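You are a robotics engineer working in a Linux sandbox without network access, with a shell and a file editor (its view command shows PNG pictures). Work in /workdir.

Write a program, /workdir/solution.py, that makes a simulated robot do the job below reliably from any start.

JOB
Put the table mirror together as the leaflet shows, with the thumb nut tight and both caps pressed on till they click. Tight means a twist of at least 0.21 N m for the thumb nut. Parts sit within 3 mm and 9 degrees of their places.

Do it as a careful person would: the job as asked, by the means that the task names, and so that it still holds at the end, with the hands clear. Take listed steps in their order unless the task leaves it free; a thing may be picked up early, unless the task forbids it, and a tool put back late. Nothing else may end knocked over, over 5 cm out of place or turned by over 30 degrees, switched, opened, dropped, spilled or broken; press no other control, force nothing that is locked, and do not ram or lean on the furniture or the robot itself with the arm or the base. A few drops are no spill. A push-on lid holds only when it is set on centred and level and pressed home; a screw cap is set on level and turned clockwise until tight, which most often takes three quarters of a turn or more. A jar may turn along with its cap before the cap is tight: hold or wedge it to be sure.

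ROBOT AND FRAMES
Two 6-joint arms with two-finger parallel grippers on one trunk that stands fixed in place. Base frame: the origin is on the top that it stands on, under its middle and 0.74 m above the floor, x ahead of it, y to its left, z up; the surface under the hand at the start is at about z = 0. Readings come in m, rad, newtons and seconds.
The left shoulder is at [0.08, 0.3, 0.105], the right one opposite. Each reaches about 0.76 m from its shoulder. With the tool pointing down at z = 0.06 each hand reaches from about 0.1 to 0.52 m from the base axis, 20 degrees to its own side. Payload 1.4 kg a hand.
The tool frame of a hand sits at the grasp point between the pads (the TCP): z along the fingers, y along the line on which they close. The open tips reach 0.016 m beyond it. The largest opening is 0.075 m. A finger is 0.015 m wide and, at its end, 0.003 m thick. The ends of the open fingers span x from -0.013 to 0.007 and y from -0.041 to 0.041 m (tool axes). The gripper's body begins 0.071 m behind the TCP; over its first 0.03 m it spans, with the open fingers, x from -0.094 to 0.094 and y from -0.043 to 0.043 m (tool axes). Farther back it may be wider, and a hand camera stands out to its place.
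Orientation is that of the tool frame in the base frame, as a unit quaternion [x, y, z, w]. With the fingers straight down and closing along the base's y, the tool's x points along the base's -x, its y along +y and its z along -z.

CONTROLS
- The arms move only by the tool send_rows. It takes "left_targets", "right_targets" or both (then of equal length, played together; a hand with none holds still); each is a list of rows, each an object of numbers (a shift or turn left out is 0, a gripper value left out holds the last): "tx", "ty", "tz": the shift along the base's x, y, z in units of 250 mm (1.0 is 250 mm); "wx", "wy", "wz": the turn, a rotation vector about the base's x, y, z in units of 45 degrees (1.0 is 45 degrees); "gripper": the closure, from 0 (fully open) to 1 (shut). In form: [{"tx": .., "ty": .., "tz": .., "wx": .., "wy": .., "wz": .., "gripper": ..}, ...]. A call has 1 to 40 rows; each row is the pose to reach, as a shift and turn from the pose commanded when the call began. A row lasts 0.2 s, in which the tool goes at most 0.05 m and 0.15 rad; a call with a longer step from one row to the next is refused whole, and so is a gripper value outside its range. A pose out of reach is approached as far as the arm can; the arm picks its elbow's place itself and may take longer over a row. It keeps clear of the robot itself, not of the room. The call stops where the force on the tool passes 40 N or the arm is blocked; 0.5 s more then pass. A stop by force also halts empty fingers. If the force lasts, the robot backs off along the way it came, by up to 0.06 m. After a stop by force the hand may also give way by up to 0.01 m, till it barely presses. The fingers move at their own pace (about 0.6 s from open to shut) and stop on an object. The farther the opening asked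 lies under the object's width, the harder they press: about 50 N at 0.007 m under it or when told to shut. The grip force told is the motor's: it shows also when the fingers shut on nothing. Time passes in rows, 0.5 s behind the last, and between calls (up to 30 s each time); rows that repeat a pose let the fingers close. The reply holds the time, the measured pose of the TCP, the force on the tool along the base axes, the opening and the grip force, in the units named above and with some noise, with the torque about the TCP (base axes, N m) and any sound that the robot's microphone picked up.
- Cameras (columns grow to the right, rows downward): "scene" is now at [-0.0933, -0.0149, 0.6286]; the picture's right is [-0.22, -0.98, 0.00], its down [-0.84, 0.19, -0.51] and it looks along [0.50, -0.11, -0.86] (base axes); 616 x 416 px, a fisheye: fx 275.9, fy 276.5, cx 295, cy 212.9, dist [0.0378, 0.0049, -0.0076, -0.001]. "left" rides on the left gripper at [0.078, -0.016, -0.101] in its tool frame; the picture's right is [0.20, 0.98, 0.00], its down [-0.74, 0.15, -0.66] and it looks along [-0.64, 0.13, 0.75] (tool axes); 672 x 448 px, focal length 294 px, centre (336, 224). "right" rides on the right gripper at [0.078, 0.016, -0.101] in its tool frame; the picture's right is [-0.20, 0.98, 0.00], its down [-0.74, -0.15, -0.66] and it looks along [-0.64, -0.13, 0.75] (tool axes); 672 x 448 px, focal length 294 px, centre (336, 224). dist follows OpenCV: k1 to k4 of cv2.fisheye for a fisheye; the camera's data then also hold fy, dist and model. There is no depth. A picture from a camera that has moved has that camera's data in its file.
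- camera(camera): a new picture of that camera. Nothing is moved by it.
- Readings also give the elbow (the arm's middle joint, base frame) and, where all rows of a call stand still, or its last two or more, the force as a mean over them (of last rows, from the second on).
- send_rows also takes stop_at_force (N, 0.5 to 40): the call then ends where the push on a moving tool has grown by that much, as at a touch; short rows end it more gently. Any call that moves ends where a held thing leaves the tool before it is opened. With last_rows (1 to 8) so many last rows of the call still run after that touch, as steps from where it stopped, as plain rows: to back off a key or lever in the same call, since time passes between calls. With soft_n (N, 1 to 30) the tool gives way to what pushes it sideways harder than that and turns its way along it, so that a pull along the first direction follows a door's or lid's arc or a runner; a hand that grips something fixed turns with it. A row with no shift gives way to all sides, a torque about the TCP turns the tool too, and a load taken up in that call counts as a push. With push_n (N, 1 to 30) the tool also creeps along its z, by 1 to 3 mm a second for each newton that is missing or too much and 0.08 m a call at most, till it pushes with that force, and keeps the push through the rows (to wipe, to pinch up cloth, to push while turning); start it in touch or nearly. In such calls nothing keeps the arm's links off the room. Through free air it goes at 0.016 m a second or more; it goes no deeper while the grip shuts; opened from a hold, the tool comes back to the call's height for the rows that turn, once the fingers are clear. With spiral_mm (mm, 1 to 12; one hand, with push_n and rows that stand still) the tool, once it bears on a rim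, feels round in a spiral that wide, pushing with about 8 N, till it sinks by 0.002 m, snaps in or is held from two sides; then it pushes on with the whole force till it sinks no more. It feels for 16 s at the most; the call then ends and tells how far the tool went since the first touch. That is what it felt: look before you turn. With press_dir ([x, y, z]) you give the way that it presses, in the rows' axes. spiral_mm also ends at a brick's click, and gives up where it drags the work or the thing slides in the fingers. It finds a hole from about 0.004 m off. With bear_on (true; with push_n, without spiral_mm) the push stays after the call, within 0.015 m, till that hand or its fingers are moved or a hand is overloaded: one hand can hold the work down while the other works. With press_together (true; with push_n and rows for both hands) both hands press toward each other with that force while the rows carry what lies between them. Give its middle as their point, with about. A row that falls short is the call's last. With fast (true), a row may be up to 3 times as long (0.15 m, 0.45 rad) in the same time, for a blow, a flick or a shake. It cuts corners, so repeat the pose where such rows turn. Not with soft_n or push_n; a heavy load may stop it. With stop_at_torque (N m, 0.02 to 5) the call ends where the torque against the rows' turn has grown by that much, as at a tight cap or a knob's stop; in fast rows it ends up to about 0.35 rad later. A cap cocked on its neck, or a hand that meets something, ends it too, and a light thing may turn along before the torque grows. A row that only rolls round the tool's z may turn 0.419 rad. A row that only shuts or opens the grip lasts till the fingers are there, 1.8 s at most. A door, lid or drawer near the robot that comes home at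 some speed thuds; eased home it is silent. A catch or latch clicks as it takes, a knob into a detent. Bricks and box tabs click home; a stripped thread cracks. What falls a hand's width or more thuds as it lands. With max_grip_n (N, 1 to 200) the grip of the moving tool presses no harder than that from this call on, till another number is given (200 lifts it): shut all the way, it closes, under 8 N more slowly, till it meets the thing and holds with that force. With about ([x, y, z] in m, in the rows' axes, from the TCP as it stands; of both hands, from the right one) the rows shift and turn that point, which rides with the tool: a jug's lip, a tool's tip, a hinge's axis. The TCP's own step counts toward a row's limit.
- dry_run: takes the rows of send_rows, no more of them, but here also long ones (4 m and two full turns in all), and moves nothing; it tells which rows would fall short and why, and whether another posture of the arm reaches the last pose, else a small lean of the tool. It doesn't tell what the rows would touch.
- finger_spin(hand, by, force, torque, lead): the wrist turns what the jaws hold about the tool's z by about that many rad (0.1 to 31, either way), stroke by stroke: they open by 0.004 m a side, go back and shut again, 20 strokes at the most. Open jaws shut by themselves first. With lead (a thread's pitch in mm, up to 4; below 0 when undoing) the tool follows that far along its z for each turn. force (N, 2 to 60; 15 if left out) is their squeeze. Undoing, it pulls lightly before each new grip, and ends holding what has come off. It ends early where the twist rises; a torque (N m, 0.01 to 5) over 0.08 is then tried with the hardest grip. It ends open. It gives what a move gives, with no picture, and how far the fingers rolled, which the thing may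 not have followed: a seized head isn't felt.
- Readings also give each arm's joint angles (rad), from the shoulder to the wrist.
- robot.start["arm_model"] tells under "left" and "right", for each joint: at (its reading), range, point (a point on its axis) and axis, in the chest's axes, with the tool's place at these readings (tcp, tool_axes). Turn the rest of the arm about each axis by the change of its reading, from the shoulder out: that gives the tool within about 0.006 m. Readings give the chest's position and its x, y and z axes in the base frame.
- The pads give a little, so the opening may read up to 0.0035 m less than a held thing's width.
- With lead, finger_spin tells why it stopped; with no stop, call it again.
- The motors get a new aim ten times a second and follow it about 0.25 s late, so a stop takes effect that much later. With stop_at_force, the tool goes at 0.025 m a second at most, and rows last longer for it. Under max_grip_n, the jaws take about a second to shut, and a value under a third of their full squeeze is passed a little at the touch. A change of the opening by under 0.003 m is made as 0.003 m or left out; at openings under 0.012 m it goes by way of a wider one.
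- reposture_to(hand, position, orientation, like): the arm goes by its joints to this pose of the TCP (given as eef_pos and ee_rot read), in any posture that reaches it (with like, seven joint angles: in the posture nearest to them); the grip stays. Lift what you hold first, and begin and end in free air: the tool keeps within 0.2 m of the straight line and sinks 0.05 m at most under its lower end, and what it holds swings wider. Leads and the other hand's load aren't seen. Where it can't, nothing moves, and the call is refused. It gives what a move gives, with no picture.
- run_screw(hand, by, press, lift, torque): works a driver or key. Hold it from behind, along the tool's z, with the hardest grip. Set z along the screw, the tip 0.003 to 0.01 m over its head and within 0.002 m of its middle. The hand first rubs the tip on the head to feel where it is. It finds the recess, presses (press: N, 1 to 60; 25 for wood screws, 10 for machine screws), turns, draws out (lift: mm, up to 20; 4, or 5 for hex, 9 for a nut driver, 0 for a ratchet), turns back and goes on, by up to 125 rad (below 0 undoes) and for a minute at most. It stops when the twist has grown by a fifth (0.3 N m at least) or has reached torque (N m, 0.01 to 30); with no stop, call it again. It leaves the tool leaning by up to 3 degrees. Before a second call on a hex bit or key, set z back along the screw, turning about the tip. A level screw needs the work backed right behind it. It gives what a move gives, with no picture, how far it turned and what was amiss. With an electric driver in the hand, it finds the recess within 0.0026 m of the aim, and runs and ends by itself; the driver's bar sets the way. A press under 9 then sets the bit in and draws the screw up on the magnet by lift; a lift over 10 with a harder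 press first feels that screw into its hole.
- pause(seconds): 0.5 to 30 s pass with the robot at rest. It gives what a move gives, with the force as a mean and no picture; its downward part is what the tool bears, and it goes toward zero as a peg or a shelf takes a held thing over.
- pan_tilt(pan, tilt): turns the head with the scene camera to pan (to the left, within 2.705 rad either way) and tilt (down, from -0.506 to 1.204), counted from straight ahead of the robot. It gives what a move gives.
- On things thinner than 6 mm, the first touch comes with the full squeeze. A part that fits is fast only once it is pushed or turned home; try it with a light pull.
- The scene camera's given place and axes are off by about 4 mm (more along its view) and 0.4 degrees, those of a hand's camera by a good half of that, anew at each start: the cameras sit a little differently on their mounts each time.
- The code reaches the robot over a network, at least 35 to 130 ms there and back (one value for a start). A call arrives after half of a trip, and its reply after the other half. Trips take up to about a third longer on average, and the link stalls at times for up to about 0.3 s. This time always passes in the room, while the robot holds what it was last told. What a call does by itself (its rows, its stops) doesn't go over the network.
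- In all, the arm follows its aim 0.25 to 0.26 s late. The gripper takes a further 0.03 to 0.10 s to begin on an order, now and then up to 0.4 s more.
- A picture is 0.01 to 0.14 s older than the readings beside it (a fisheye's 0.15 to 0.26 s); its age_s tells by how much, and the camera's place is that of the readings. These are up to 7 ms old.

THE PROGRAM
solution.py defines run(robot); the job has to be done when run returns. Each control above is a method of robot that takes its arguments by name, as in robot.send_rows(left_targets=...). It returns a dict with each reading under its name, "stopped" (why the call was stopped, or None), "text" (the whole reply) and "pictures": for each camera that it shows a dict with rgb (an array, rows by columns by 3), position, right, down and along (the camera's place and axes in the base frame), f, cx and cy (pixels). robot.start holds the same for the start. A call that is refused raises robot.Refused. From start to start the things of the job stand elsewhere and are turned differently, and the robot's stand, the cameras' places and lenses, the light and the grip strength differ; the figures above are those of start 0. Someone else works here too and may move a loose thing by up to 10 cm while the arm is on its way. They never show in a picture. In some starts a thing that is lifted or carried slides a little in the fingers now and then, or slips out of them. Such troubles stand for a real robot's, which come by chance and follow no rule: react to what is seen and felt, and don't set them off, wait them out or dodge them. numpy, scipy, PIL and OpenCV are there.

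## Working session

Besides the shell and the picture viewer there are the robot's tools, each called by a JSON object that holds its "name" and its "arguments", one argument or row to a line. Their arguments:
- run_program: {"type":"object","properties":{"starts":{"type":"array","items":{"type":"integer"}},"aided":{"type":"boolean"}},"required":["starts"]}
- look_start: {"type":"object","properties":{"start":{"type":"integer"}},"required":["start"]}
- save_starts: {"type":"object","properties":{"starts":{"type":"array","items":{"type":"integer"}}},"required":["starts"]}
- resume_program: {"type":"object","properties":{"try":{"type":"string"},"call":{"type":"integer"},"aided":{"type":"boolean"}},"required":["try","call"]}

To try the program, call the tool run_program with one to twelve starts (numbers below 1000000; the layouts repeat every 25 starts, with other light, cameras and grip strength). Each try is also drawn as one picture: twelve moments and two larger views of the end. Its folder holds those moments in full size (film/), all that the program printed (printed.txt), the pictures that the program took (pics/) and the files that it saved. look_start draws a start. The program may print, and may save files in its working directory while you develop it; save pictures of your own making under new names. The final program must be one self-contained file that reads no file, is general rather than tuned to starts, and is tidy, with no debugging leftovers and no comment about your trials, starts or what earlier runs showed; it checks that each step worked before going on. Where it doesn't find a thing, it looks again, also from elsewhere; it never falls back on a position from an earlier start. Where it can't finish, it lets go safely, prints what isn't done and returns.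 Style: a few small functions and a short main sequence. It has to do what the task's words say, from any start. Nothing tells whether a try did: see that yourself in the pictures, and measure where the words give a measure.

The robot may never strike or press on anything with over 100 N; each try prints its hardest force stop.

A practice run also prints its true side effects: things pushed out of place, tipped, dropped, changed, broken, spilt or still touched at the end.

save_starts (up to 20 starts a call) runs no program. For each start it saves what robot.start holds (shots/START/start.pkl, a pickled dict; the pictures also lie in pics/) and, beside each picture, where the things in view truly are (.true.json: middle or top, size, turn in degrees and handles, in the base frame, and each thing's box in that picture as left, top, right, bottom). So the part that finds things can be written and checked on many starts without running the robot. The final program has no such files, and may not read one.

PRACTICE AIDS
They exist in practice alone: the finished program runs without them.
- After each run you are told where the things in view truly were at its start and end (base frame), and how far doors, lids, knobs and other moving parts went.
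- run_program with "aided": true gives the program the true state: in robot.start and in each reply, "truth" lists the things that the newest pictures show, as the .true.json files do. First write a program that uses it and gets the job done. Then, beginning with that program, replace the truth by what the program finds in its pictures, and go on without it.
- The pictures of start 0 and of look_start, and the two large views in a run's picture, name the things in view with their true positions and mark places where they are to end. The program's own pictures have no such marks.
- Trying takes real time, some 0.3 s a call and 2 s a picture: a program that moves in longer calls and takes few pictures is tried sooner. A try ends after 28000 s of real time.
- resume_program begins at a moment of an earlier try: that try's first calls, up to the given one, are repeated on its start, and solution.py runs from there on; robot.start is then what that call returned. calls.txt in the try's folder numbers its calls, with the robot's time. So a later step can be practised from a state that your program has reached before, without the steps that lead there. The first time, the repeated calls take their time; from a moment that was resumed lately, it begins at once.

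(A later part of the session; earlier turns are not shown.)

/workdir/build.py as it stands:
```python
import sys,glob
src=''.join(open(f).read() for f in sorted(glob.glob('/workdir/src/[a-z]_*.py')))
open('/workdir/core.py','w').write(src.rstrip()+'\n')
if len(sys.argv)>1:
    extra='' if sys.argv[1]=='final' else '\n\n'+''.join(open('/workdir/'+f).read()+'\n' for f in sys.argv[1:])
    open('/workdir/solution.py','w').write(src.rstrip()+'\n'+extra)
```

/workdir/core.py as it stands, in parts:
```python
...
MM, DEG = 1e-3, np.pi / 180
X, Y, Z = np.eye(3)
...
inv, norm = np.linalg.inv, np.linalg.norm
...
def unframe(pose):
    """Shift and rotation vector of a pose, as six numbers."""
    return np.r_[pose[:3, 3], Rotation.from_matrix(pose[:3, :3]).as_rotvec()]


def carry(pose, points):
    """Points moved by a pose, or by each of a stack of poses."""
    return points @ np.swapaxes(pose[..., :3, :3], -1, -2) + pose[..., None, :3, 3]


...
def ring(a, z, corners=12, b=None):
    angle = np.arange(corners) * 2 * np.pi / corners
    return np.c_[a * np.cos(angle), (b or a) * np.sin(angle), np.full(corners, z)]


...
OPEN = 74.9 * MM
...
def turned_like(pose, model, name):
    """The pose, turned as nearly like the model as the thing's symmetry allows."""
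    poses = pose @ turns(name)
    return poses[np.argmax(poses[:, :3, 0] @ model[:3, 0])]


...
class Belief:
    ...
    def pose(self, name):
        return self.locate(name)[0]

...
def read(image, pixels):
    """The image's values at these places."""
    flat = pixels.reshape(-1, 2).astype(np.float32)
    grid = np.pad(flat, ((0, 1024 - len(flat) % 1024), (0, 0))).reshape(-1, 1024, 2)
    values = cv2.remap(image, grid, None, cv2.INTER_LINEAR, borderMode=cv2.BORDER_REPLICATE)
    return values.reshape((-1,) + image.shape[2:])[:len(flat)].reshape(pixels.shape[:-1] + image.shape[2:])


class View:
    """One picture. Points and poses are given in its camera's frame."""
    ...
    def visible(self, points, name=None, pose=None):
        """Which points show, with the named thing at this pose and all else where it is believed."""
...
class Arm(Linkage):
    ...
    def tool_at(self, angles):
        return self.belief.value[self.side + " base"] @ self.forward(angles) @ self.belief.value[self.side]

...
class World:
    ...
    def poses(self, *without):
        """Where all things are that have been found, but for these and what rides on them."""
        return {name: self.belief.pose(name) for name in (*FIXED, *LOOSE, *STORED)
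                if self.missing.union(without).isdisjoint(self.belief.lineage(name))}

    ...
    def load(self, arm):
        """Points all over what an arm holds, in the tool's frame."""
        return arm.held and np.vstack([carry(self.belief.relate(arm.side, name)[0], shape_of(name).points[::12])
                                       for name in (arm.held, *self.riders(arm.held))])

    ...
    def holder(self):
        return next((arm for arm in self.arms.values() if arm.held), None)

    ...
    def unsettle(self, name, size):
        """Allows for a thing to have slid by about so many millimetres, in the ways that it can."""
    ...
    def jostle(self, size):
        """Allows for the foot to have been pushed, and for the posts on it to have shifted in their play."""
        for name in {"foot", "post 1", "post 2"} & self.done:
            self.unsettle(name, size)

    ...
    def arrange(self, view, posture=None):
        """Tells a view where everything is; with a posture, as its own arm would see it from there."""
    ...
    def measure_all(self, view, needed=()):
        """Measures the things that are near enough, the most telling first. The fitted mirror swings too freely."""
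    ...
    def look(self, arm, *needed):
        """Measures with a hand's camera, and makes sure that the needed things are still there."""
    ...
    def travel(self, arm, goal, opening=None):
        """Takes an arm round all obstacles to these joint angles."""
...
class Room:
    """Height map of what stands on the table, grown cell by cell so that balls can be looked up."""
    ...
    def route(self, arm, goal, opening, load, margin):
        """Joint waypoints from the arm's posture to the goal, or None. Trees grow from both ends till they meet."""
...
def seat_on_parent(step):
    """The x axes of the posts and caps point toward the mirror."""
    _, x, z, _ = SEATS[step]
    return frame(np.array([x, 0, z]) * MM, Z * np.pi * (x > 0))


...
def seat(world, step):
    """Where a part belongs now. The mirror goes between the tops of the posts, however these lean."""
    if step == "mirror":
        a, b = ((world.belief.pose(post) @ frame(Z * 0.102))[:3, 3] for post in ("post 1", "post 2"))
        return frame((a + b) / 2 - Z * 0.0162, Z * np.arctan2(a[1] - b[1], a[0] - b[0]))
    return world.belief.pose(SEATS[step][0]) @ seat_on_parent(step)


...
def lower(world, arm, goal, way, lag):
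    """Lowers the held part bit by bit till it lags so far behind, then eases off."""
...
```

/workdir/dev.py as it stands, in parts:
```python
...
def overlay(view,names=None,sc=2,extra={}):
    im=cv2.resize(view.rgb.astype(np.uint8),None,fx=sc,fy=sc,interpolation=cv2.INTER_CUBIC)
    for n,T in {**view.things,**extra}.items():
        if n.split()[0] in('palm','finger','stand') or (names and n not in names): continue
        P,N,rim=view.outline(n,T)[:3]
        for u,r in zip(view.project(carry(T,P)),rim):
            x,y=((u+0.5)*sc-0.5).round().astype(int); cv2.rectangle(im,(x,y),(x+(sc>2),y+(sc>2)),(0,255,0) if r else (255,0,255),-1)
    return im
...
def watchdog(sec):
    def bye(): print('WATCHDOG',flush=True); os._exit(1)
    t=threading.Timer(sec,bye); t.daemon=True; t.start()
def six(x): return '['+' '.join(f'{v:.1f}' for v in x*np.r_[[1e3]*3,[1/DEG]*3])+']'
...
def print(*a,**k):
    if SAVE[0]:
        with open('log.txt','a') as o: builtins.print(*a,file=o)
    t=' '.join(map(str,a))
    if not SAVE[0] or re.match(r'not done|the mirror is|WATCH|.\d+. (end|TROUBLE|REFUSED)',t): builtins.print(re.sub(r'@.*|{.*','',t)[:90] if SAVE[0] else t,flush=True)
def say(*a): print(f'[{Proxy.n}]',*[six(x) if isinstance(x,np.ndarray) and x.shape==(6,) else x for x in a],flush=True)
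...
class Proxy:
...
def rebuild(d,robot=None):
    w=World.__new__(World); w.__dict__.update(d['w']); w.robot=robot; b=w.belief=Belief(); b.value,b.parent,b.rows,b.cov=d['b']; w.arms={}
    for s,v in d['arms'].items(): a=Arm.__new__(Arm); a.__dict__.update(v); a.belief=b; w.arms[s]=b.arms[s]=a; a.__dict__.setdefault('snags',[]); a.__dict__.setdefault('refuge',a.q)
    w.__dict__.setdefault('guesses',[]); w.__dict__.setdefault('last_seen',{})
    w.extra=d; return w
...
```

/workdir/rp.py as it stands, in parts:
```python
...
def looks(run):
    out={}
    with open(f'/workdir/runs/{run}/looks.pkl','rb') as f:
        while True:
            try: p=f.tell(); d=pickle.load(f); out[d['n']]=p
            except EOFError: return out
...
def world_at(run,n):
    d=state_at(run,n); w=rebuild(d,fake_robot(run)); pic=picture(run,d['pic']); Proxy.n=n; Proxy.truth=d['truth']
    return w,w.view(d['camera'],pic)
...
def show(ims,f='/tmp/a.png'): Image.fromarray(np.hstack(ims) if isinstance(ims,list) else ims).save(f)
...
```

View /workdir/runs/034_start289/film.png

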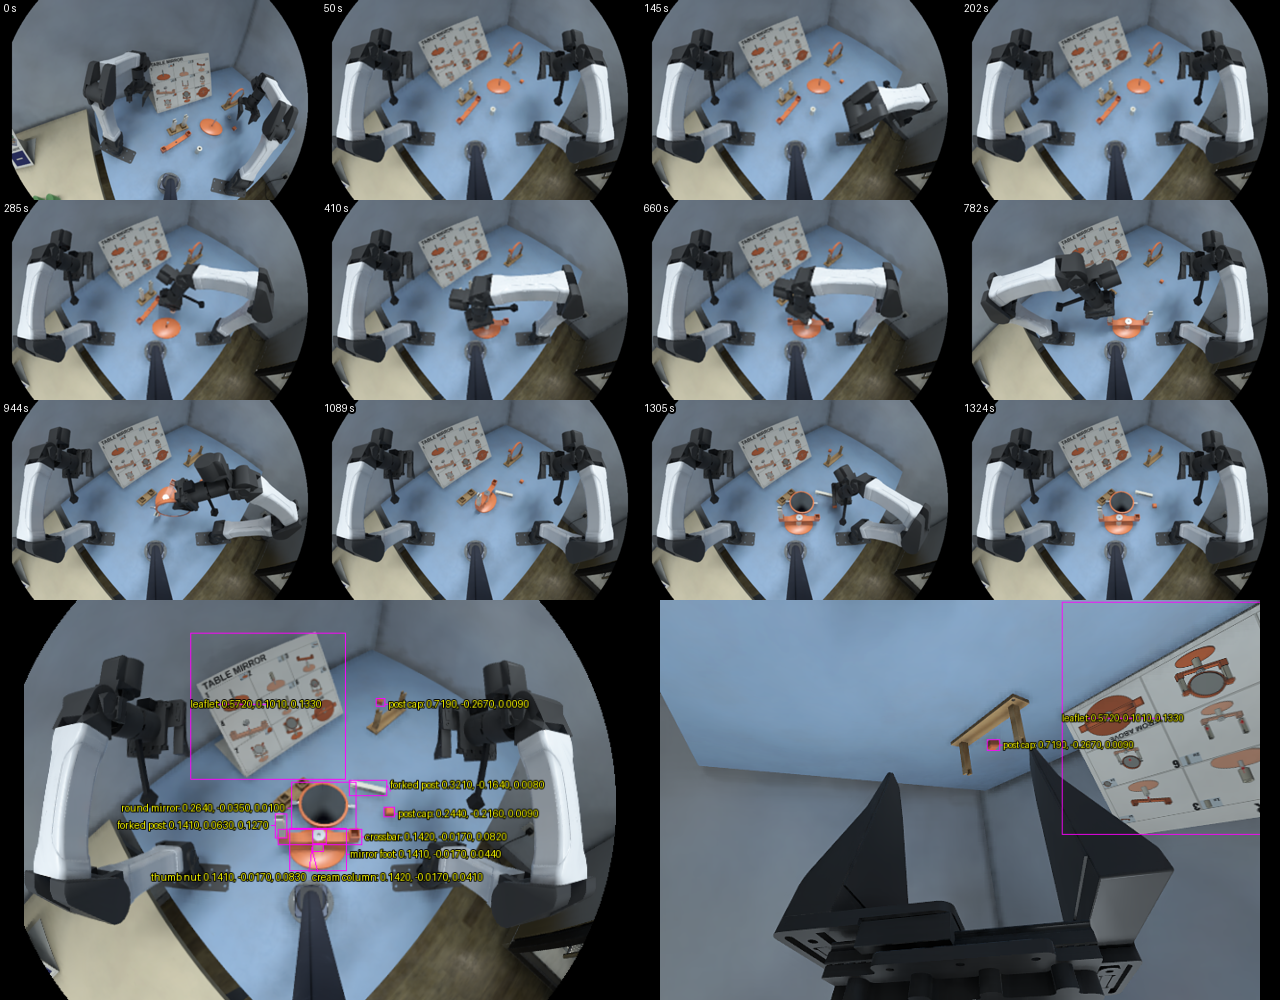

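```bash
cd /workdir && export OMP_NUM_THREADS=1 && cat > t_q.py <<'E'
from rp import *
run=sys.argv[1]; ims=[]
for n in map(int,sys.argv[2:]):
    w,v=world_at(run,n); w.measure_all(v,[x for x in ['foot',w.holder() and w.holder().held] if x]); a=overlay(v,None,1)
    for s,arm in w.arms.items():
        if s[0]==v.camera[0]: builtins.print(n,s,arm.q,six(unframe(w.belief.pose(s))),*[f'{p} {six(unframe(inv(seat_on_parent(p))@w.belief.value[p]))}' for p in ('post 1','post 2') if w.belief.parent[p]=='crossbar'])
    ims.append(np.vstack([v.rgb.astype(np.uint8),a]))
show([np.pad(i,((0,896-len(i)),(0,0),(0,0))) for i in ims])
E
timeout 200 python t_q.py 034_start289 369 375 391 && cp /tmp/a.png /tmp/b.png && timeout 200 python t_q.py 034_start289 407 412 417
```

```text
369 right [ 1.21 -0.68  2.11  0.82  1.34 -0.22] [120.5 -74.7 209.2 -97.2 98.3 43.6] post 1 [-0.2 -0.2 -0.2 0.3 -0.3 0.3] post 2 [-0.0 0.1 0.2 -0.4 0.2 -0.9]
375 right [ 1.18 -0.85  2.34  0.57  1.3  -0.21] [123.1 -68.2 196.4 -90.7 89.9 48.5] post 1 [0.1 0.0 -0.1 1.8 -0.2 -0.0] post 2 [-0.0 0.4 0.2 -0.9 -0.1 -2.3]
391 right [ 1.32 -0.86  2.35  0.55  1.48 -0.18] [117.2 -66.6 193.1 -90.6 88.5 44.0] post 1 [-0.0 -0.0 -1.3 -1.7 0.8 -0.3] post 2 [0.0 -0.0 -2.4 -0.7 0.3 -2.5]
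407 right [ 1.22 -0.73  2.15  0.78  1.35 -0.19] [119.2 -76.7 210.5 -94.5 97.4 44.6] post 1 [-0.0 -0.7 0.7 -1.0 0.8 0.2] post 2 [-0.1 -0.8 -1.0 -0.5 -0.5 -3.1]
412 right [ 1.29 -0.84  2.35  0.54  1.46 -0.15] [123.3 -63.5 192.6 -87.9 91.6 44.9] post 1 [0.1 -0.1 -0.3 -0.9 2.3 -0.6] post 2 [-0.0 -0.1 -2.8 -1.0 0.1 1.6]
417 right [ 1.23 -0.69  2.07  0.85  1.42 -0.19] [128.0 -79.3 219.0 -94.2 99.8 39.8] post 1 [0.1 0.1 -0.3 -0.7 2.3 -0.7] post 2 [0.0 0.2 -2.2 -0.8 -0.0 1.2]
```

View /tmp/b.png

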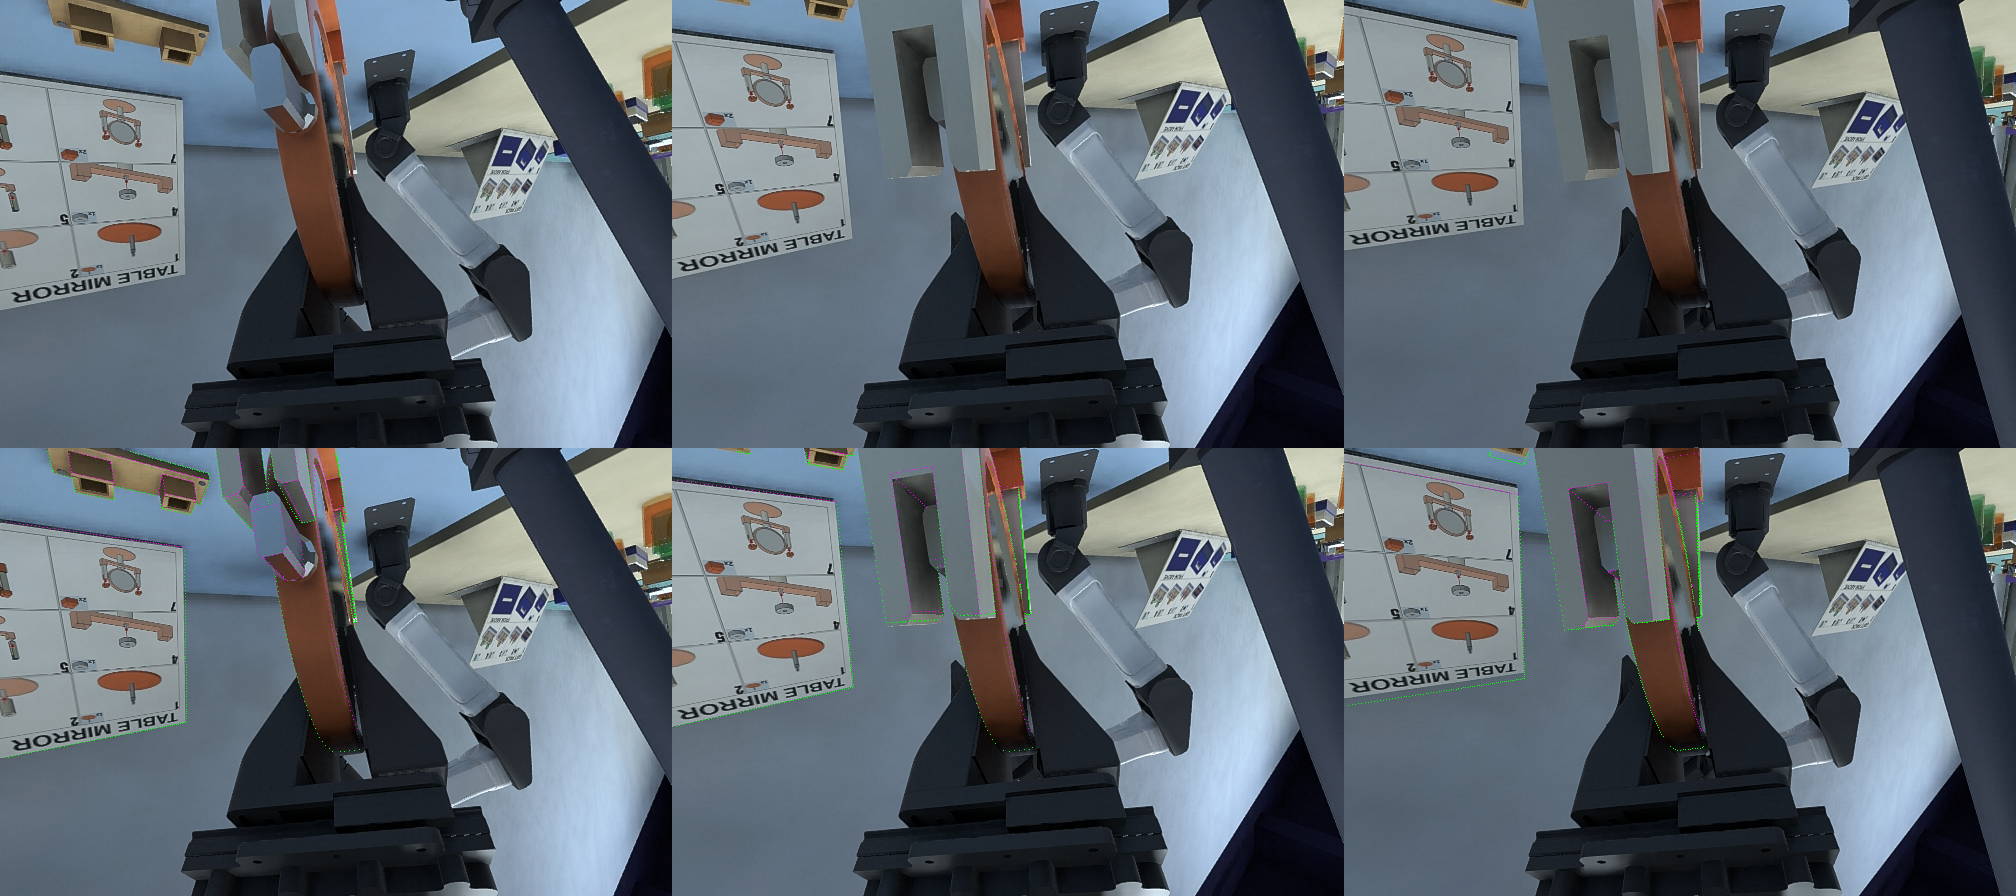

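View /tmp/a.png

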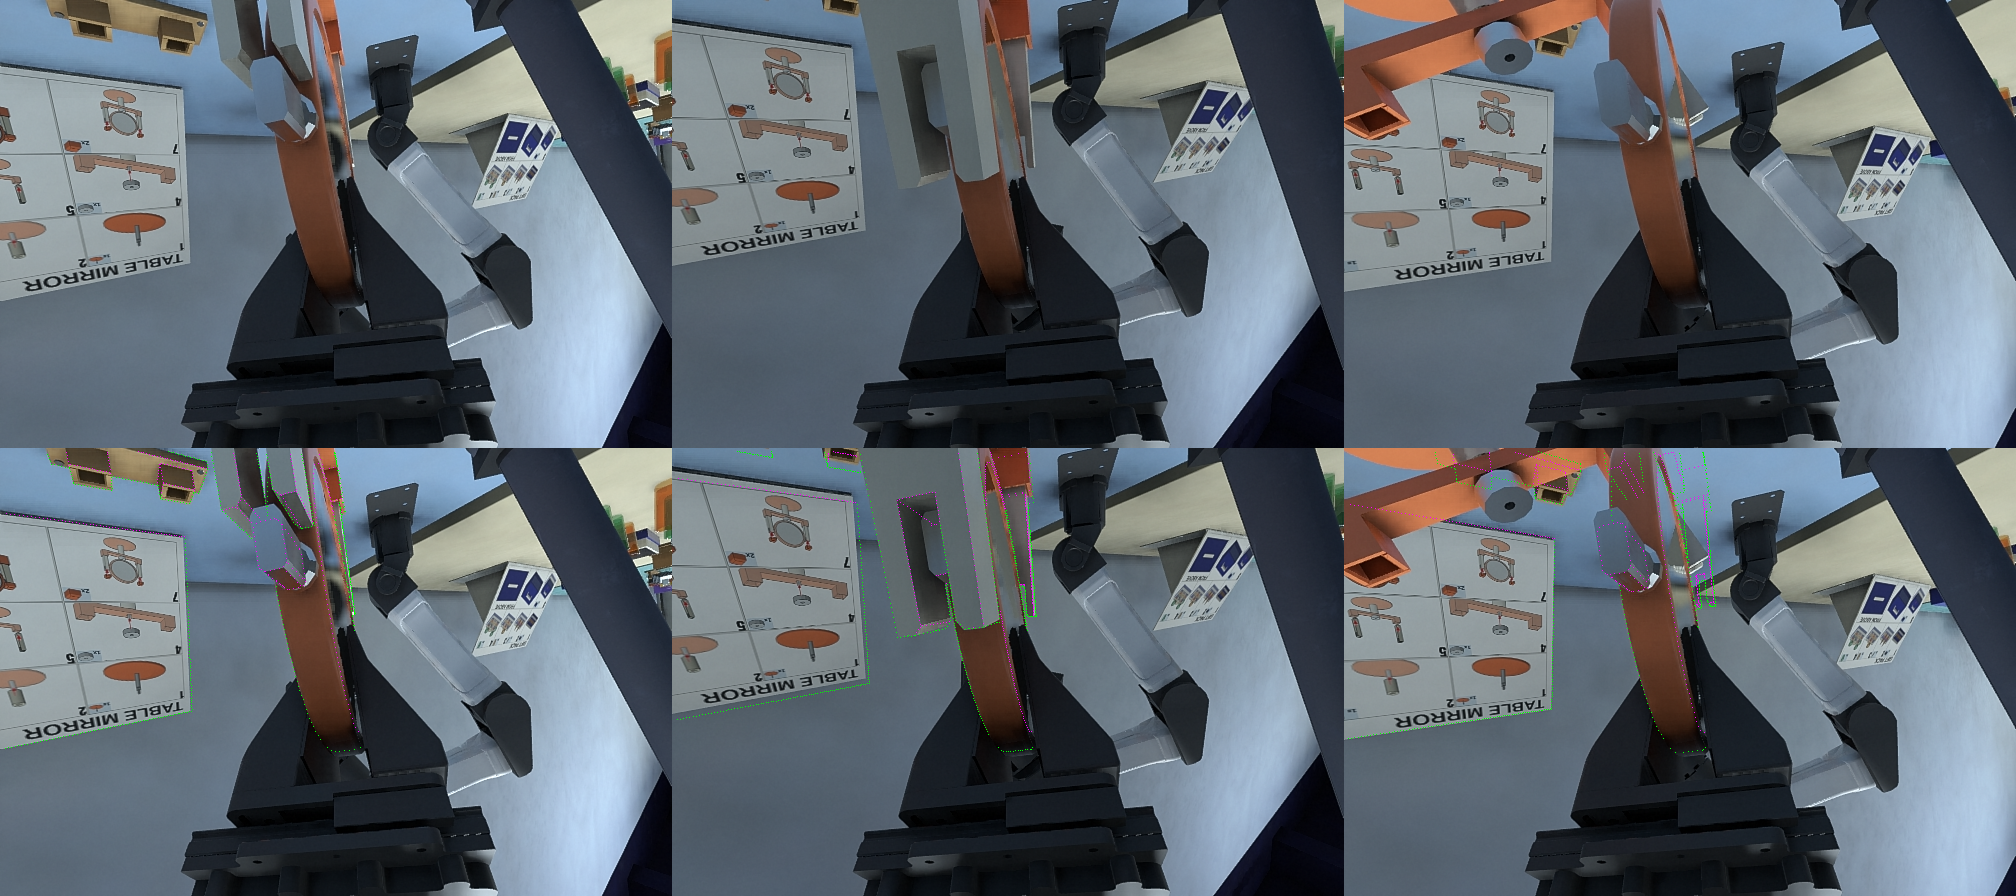

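```bash
cd /workdir && export OMP_NUM_THREADS=1 && cat > res.py <<'E'
import json,glob
from PIL import Image
def pic_file(f):
    j=json.load(open(f[:-4]+'.json')); j['rgb']=np.array(Image.open(f).convert('RGB')); return j
def resume(robot,run,n):
    with open(f'/workdir/runs/{run}/looks.pkl','rb') as f:
        while True:
            d=pickle.load(f)
            if d['n']==n: break
    P=Proxy(robot); w=rebuild(d,P); Proxy.n=n; W[:]=[w]
    P.start={'pictures':{c:pic_file(f'/workdir/runs/{run}/pics/000_{c}.png') for c in('left','right','scene')}}
    return w,d['camera']
def side_posture(world,arm,point,across):
    room,rng,options=Room(world,world.poses()),world.rng,[]
    aims=point-arm.pivots[0]
    angles=rng.uniform([-0.9,-0.9,0.4,-1.0,0.9,-1.6],[0.9,1,2.4,0.3,2.2,1.6],(6000,6))
    angles[:,0]+=np.arctan2(aims[1],aims[0])*arm.axes[0,2]; angles[:,3]+=np.pi-angles[:,1]-angles[:,2]
    p=carry(inv(arm.tool_at(angles)@arm.mount),point[None])[:,0]; cam=(arm.tool_at(angles)@arm.mount)[:,:3,3]
    d=norm(p,axis=1); ok=(d<0.3)&(p[:,2]>0.75*d)
    angles,cam,d=angles[ok],cam[ok],d[ok]
    score=norm(np.cross((point-cam)/d[:,None],across),axis=1)/d
    view=View(arm.side+' camera',world.robot.start['pictures'][arm.side])
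    free=room.free(arm,angles,0.02,OPEN)
    for k in np.argsort(-score*free)[:60]:
        world.arrange(view,angles[k])
        if free[k]: options.append((score[k]*view.visible(carry(inv(view.pose),point+ring(0.014,0.004,8))).mean(),k))
    s,k=max(options); say('side posture',s,d[k],cam[k],angles[k],len(options)); return angles[k]
E
cat > X.py <<'E'
exec(open('/workdir/res.py').read())
def report(w,tag):
    s=seat(w,'mirror'); c=w.belief.pose('crossbar'); m=turned_like(w.belief.pose('mirror'),c,'mirror')
    pts=[carry(inv(c)@w.belief.pose(p),Z[None]*0.102)[0]*1e3 for p in('post 1','post 2')]+list(carry(inv(c)@m,np.array([X,-X])*0.08)*1e3)
    say(tag,'tops',pts[0],pts[1],'tabs',pts[2],pts[3])
    for t in Proxy.truth or []:
        if t['name'].split()[-1] in('post','mirror','crossbar'): say('    ',t['name'],t['centre'],t['yaw'],t['tilt'])
def run(robot):
    watchdog(600); w,cam=resume(robot,'034_start289',369); arm=w.arms['right']; o=w.arms['left']
    w.look(arm,'foot','crossbar','mirror'); report(w,'own')
    goal=turned_like(seat(w,'mirror'),w.belief.pose('mirror'),'mirror')
    c=w.belief.pose('crossbar'); top=carry(w.belief.pose('post 1'),Z[None]*0.105)[0]
    w.travel(o,side_posture(w,o,top,c[:3,0]),OPEN)
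    w.look(o); report(w,'side')
    w.look(o); report(w,'side')
    lower(w,arm,goal,22*MM,5*MM)
    w.jostle(3); w.unsettle('mirror',3)
    w.look(o); report(w,'side')
    w.look(arm); report(w,'own')
E
python build.py dev.py X.py && cat > t_x3.py <<'E'
from rp import *
exec(open('res.py').read())
w,v=world_at('034_start289',369); o=w.arms['left']; c=w.belief.pose('crossbar'); top=carry(w.belief.pose('post 1'),Z[None]*0.105)[0]
q=side_posture(w,o,top,c[:3,0]); builtins.print(top, Room(w,w.poses()).route(o,q,[OPEN],None,0.014))
E
timeout 100 python t_x3.py
```

```text
[369] side posture 0.6461591479969069 0.2934211201434127 [0.05 0.11 0.31] [1067.1 -384.8 1814.3 61.3 67.5 39.0] 6
[ 0.12 -0.14  0.18] [array([ 0.  , -0.6 ,  1.79,  1.33,  1.58,  0.01]), array([ 1.07, -0.38,  1.81,  1.07,  1.18,  0.68])]
```

```bash
cd /workdir && export OMP_NUM_THREADS=1 && sed -i "s/top=carry(w.belief.pose('post 1')/top=carry(w.belief.pose('post 2')/" X.py t_x3.py && python build.py dev.py X.py && timeout 100 python t_x3.py
```

```text
[369] side posture 8.631426315532208 0.09258998121645866 [0.07 0.06 0.25] [1117.2 -164.6 1784.6 83.6 101.2 72.4] 60
[0.12 0.02 0.18] [array([ 0.  , -0.6 ,  1.79,  1.33,  1.58,  0.01]), array([ 1.12, -0.16,  1.78,  1.46,  1.77,  1.26])]
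```

```bash
cd /workdir && export OMP_NUM_THREADS=1 && sed -i "s/ok=(d<0.3)/ok=(d>0.12)\&(d<0.3)/" res.py && python build.py dev.py X.py && timeout 100 python t_x3.py
```

```text
[369] side posture 5.418767906741808 0.16145101523862437 [0.1  0.02 0.34] [978.0 -282.9 1702.6 76.6 83.2 89.9] 60
[0.12 0.02 0.18] [array([ 0.  , -0.6 ,  1.79,  1.33,  1.58,  0.01]), array([ 0.98, -0.28,  1.7 ,  1.34,  1.45,  1.57])]
```

{"name": "resume_program", "arguments": {
  "try": "034_start289",
  "call": 369,
  "aided": true
}}

```text
start 289: the program ran to its end; ended at 837 s after 11 calls; force stops 0; side effects: tm glass is still touched; picture: runs/035_start289/film.png
truly, at the start (base frame, m): mirror foot middle [0.38, -0.141, 0.044], turned 89.0 degrees; cream column middle [0.203, -0.088, 0.025], turned -103.0 degrees; crossbar middle [0.216, 0.032, 0.016], turned -36.0 degrees; forked post middle [0.278, 0.07, 0.059], turned -45.0 degrees; forked post middle [0.325, 0.023, 0.059], turned -45.0 degrees; round mirror middle [0.626, -0.279, 0.08], turned -45.0 degrees; thumb nut middle [0.486, -0.252, 0.008], turned 161.0 degrees; post cap middle [0.416, -0.291, 0.009], turned -132.0 degrees; post cap middle [0.719, -0.267, 0.009], turned 65.0 degrees; leaflet middle [0.572, 0.101, 0.133], turned -47.0 degrees
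truly, at the end (base frame, m): mirror foot middle [0.122, -0.057, 0.044], turned 90.0 degrees; cream column middle [0.123, -0.056, 0.041], turned -113.0 degrees; crossbar middle [0.123, -0.056, 0.082], turned -91.0 degrees; forked post middle [0.125, 0.024, 0.127], turned -91.0 degrees; forked post middle [0.122, -0.136, 0.127], turned -91.0 degrees; round mirror middle [0.123, -0.056, 0.165], turned 88.0 degrees; thumb nut middle [0.122, -0.057, 0.083], turned -158.0 degrees; post cap middle [0.416, -0.291, 0.009], turned -132.0 degrees; post cap middle [0.719, -0.267, 0.009], turned 65.0 degrees; leaflet middle [0.572, 0.101, 0.133], turned -47.0 degrees
[370] look r pos1 84/101 mir 90/92 cro 99/51 pos2 89/143 hol 92/121 | foo(-1,-5,-1 y-1 t0/0) cro(-1,-6,0 y0 t0/0) mir(-0,-3,-0 y0 t0/1)
[370] own tops [ 80.67   0.71 111.5 ] [-79.65   0.81 111.9 ] tabs [ 80.33   0.53 119.45] [-79.66   0.31 119.29]
[370]      crossbar [0.123, -0.056, 0.082] -91.0 0
[370]      forked post [0.123, 0.024, 0.127] -91.0 0
[370]      forked post [0.122, -0.136, 0.127] -91.0 0
[370]      round mirror [0.122, -0.059, 0.186] 89.0 1
[370] side posture 5.41973703160667 0.16142113679819559 [0.1  0.02 0.34] [978.0 -282.9 1702.6 76.6 83.2 89.9] 60
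[372] look l mir 96/33 foo 99/35 pos2 84/83 cro 91/28 hol 92/85 | 
[372] side tops [ 81.36   0.68 111.52] [-80.09   0.53 111.91] tabs [ 82.06   0.52 121.01] [-77.94   0.73 120.61]
[372]      crossbar [0.123, -0.056, 0.082] -91.0 0
[372]      forked post [0.123, 0.024, 0.127] -91.0 0
[372]      forked post [0.122, -0.136, 0.127] -91.0 0
[372]      round mirror [0.122, -0.059, 0.188] 89.0 1
[373] look l mir 99/33 foo 99/35 pos2 88/80 cro 91/28 hol 90/86 | 
[373] side tops [ 81.35   0.73 111.51] [-80.07   0.41 111.92] tabs [ 82.12   0.55 121.03] [-77.88   0.69 120.79]
[373]      crossbar [0.123, -0.056, 0.082] -91.0 0
[373]      forked post [0.123, 0.024, 0.127] -91.0 0
[373]      forked post [0.122, -0.136, 0.127] -91.0 0
[373]      round mirror [0.122, -0.059, 0.188] 89.0 1
[378] lowered mirror [1.8 -1.0 2.4 -0.5 -1.1 -0.5]
[379] look l mir 99/32 foo 99/37 pos2 92/84 cro 93/27 hol 88/85 | 
[379] side tops [ 80.13   0.07 111.68] [-79.95   2.54 111.72] tabs [79.17  0.45 95.66] [-80.71   2.06 101.72]
[379]      crossbar [0.123, -0.056, 0.082] -91.0 0
[379]      forked post [0.125, 0.024, 0.127] -91.0 1
[379]      forked post [0.122, -0.136, 0.127] -91.0 0
[379]      round mirror [0.123, -0.056, 0.165] 88.0 2
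[380] look r pos1 87/91 mir 91/67 cro 90/62 !pos2 60/67 p0.9 hol 92/148 nut 99/22 | 
[380] own tops [ 80.94  -0.   111.84] [-80.11   2.6  111.72] tabs [79.08  0.14 96.76] [-80.86   2.14 100.63]
[380]      crossbar [0.123, -0.056, 0.082] -91.0 0
[380]      forked post [0.125, 0.024, 0.127] -91.0 1
[380]      forked post [0.122, -0.136, 0.127] -91.0 0
[380]      round mirror [0.123, -0.056, 0.165] 88.0 2
```

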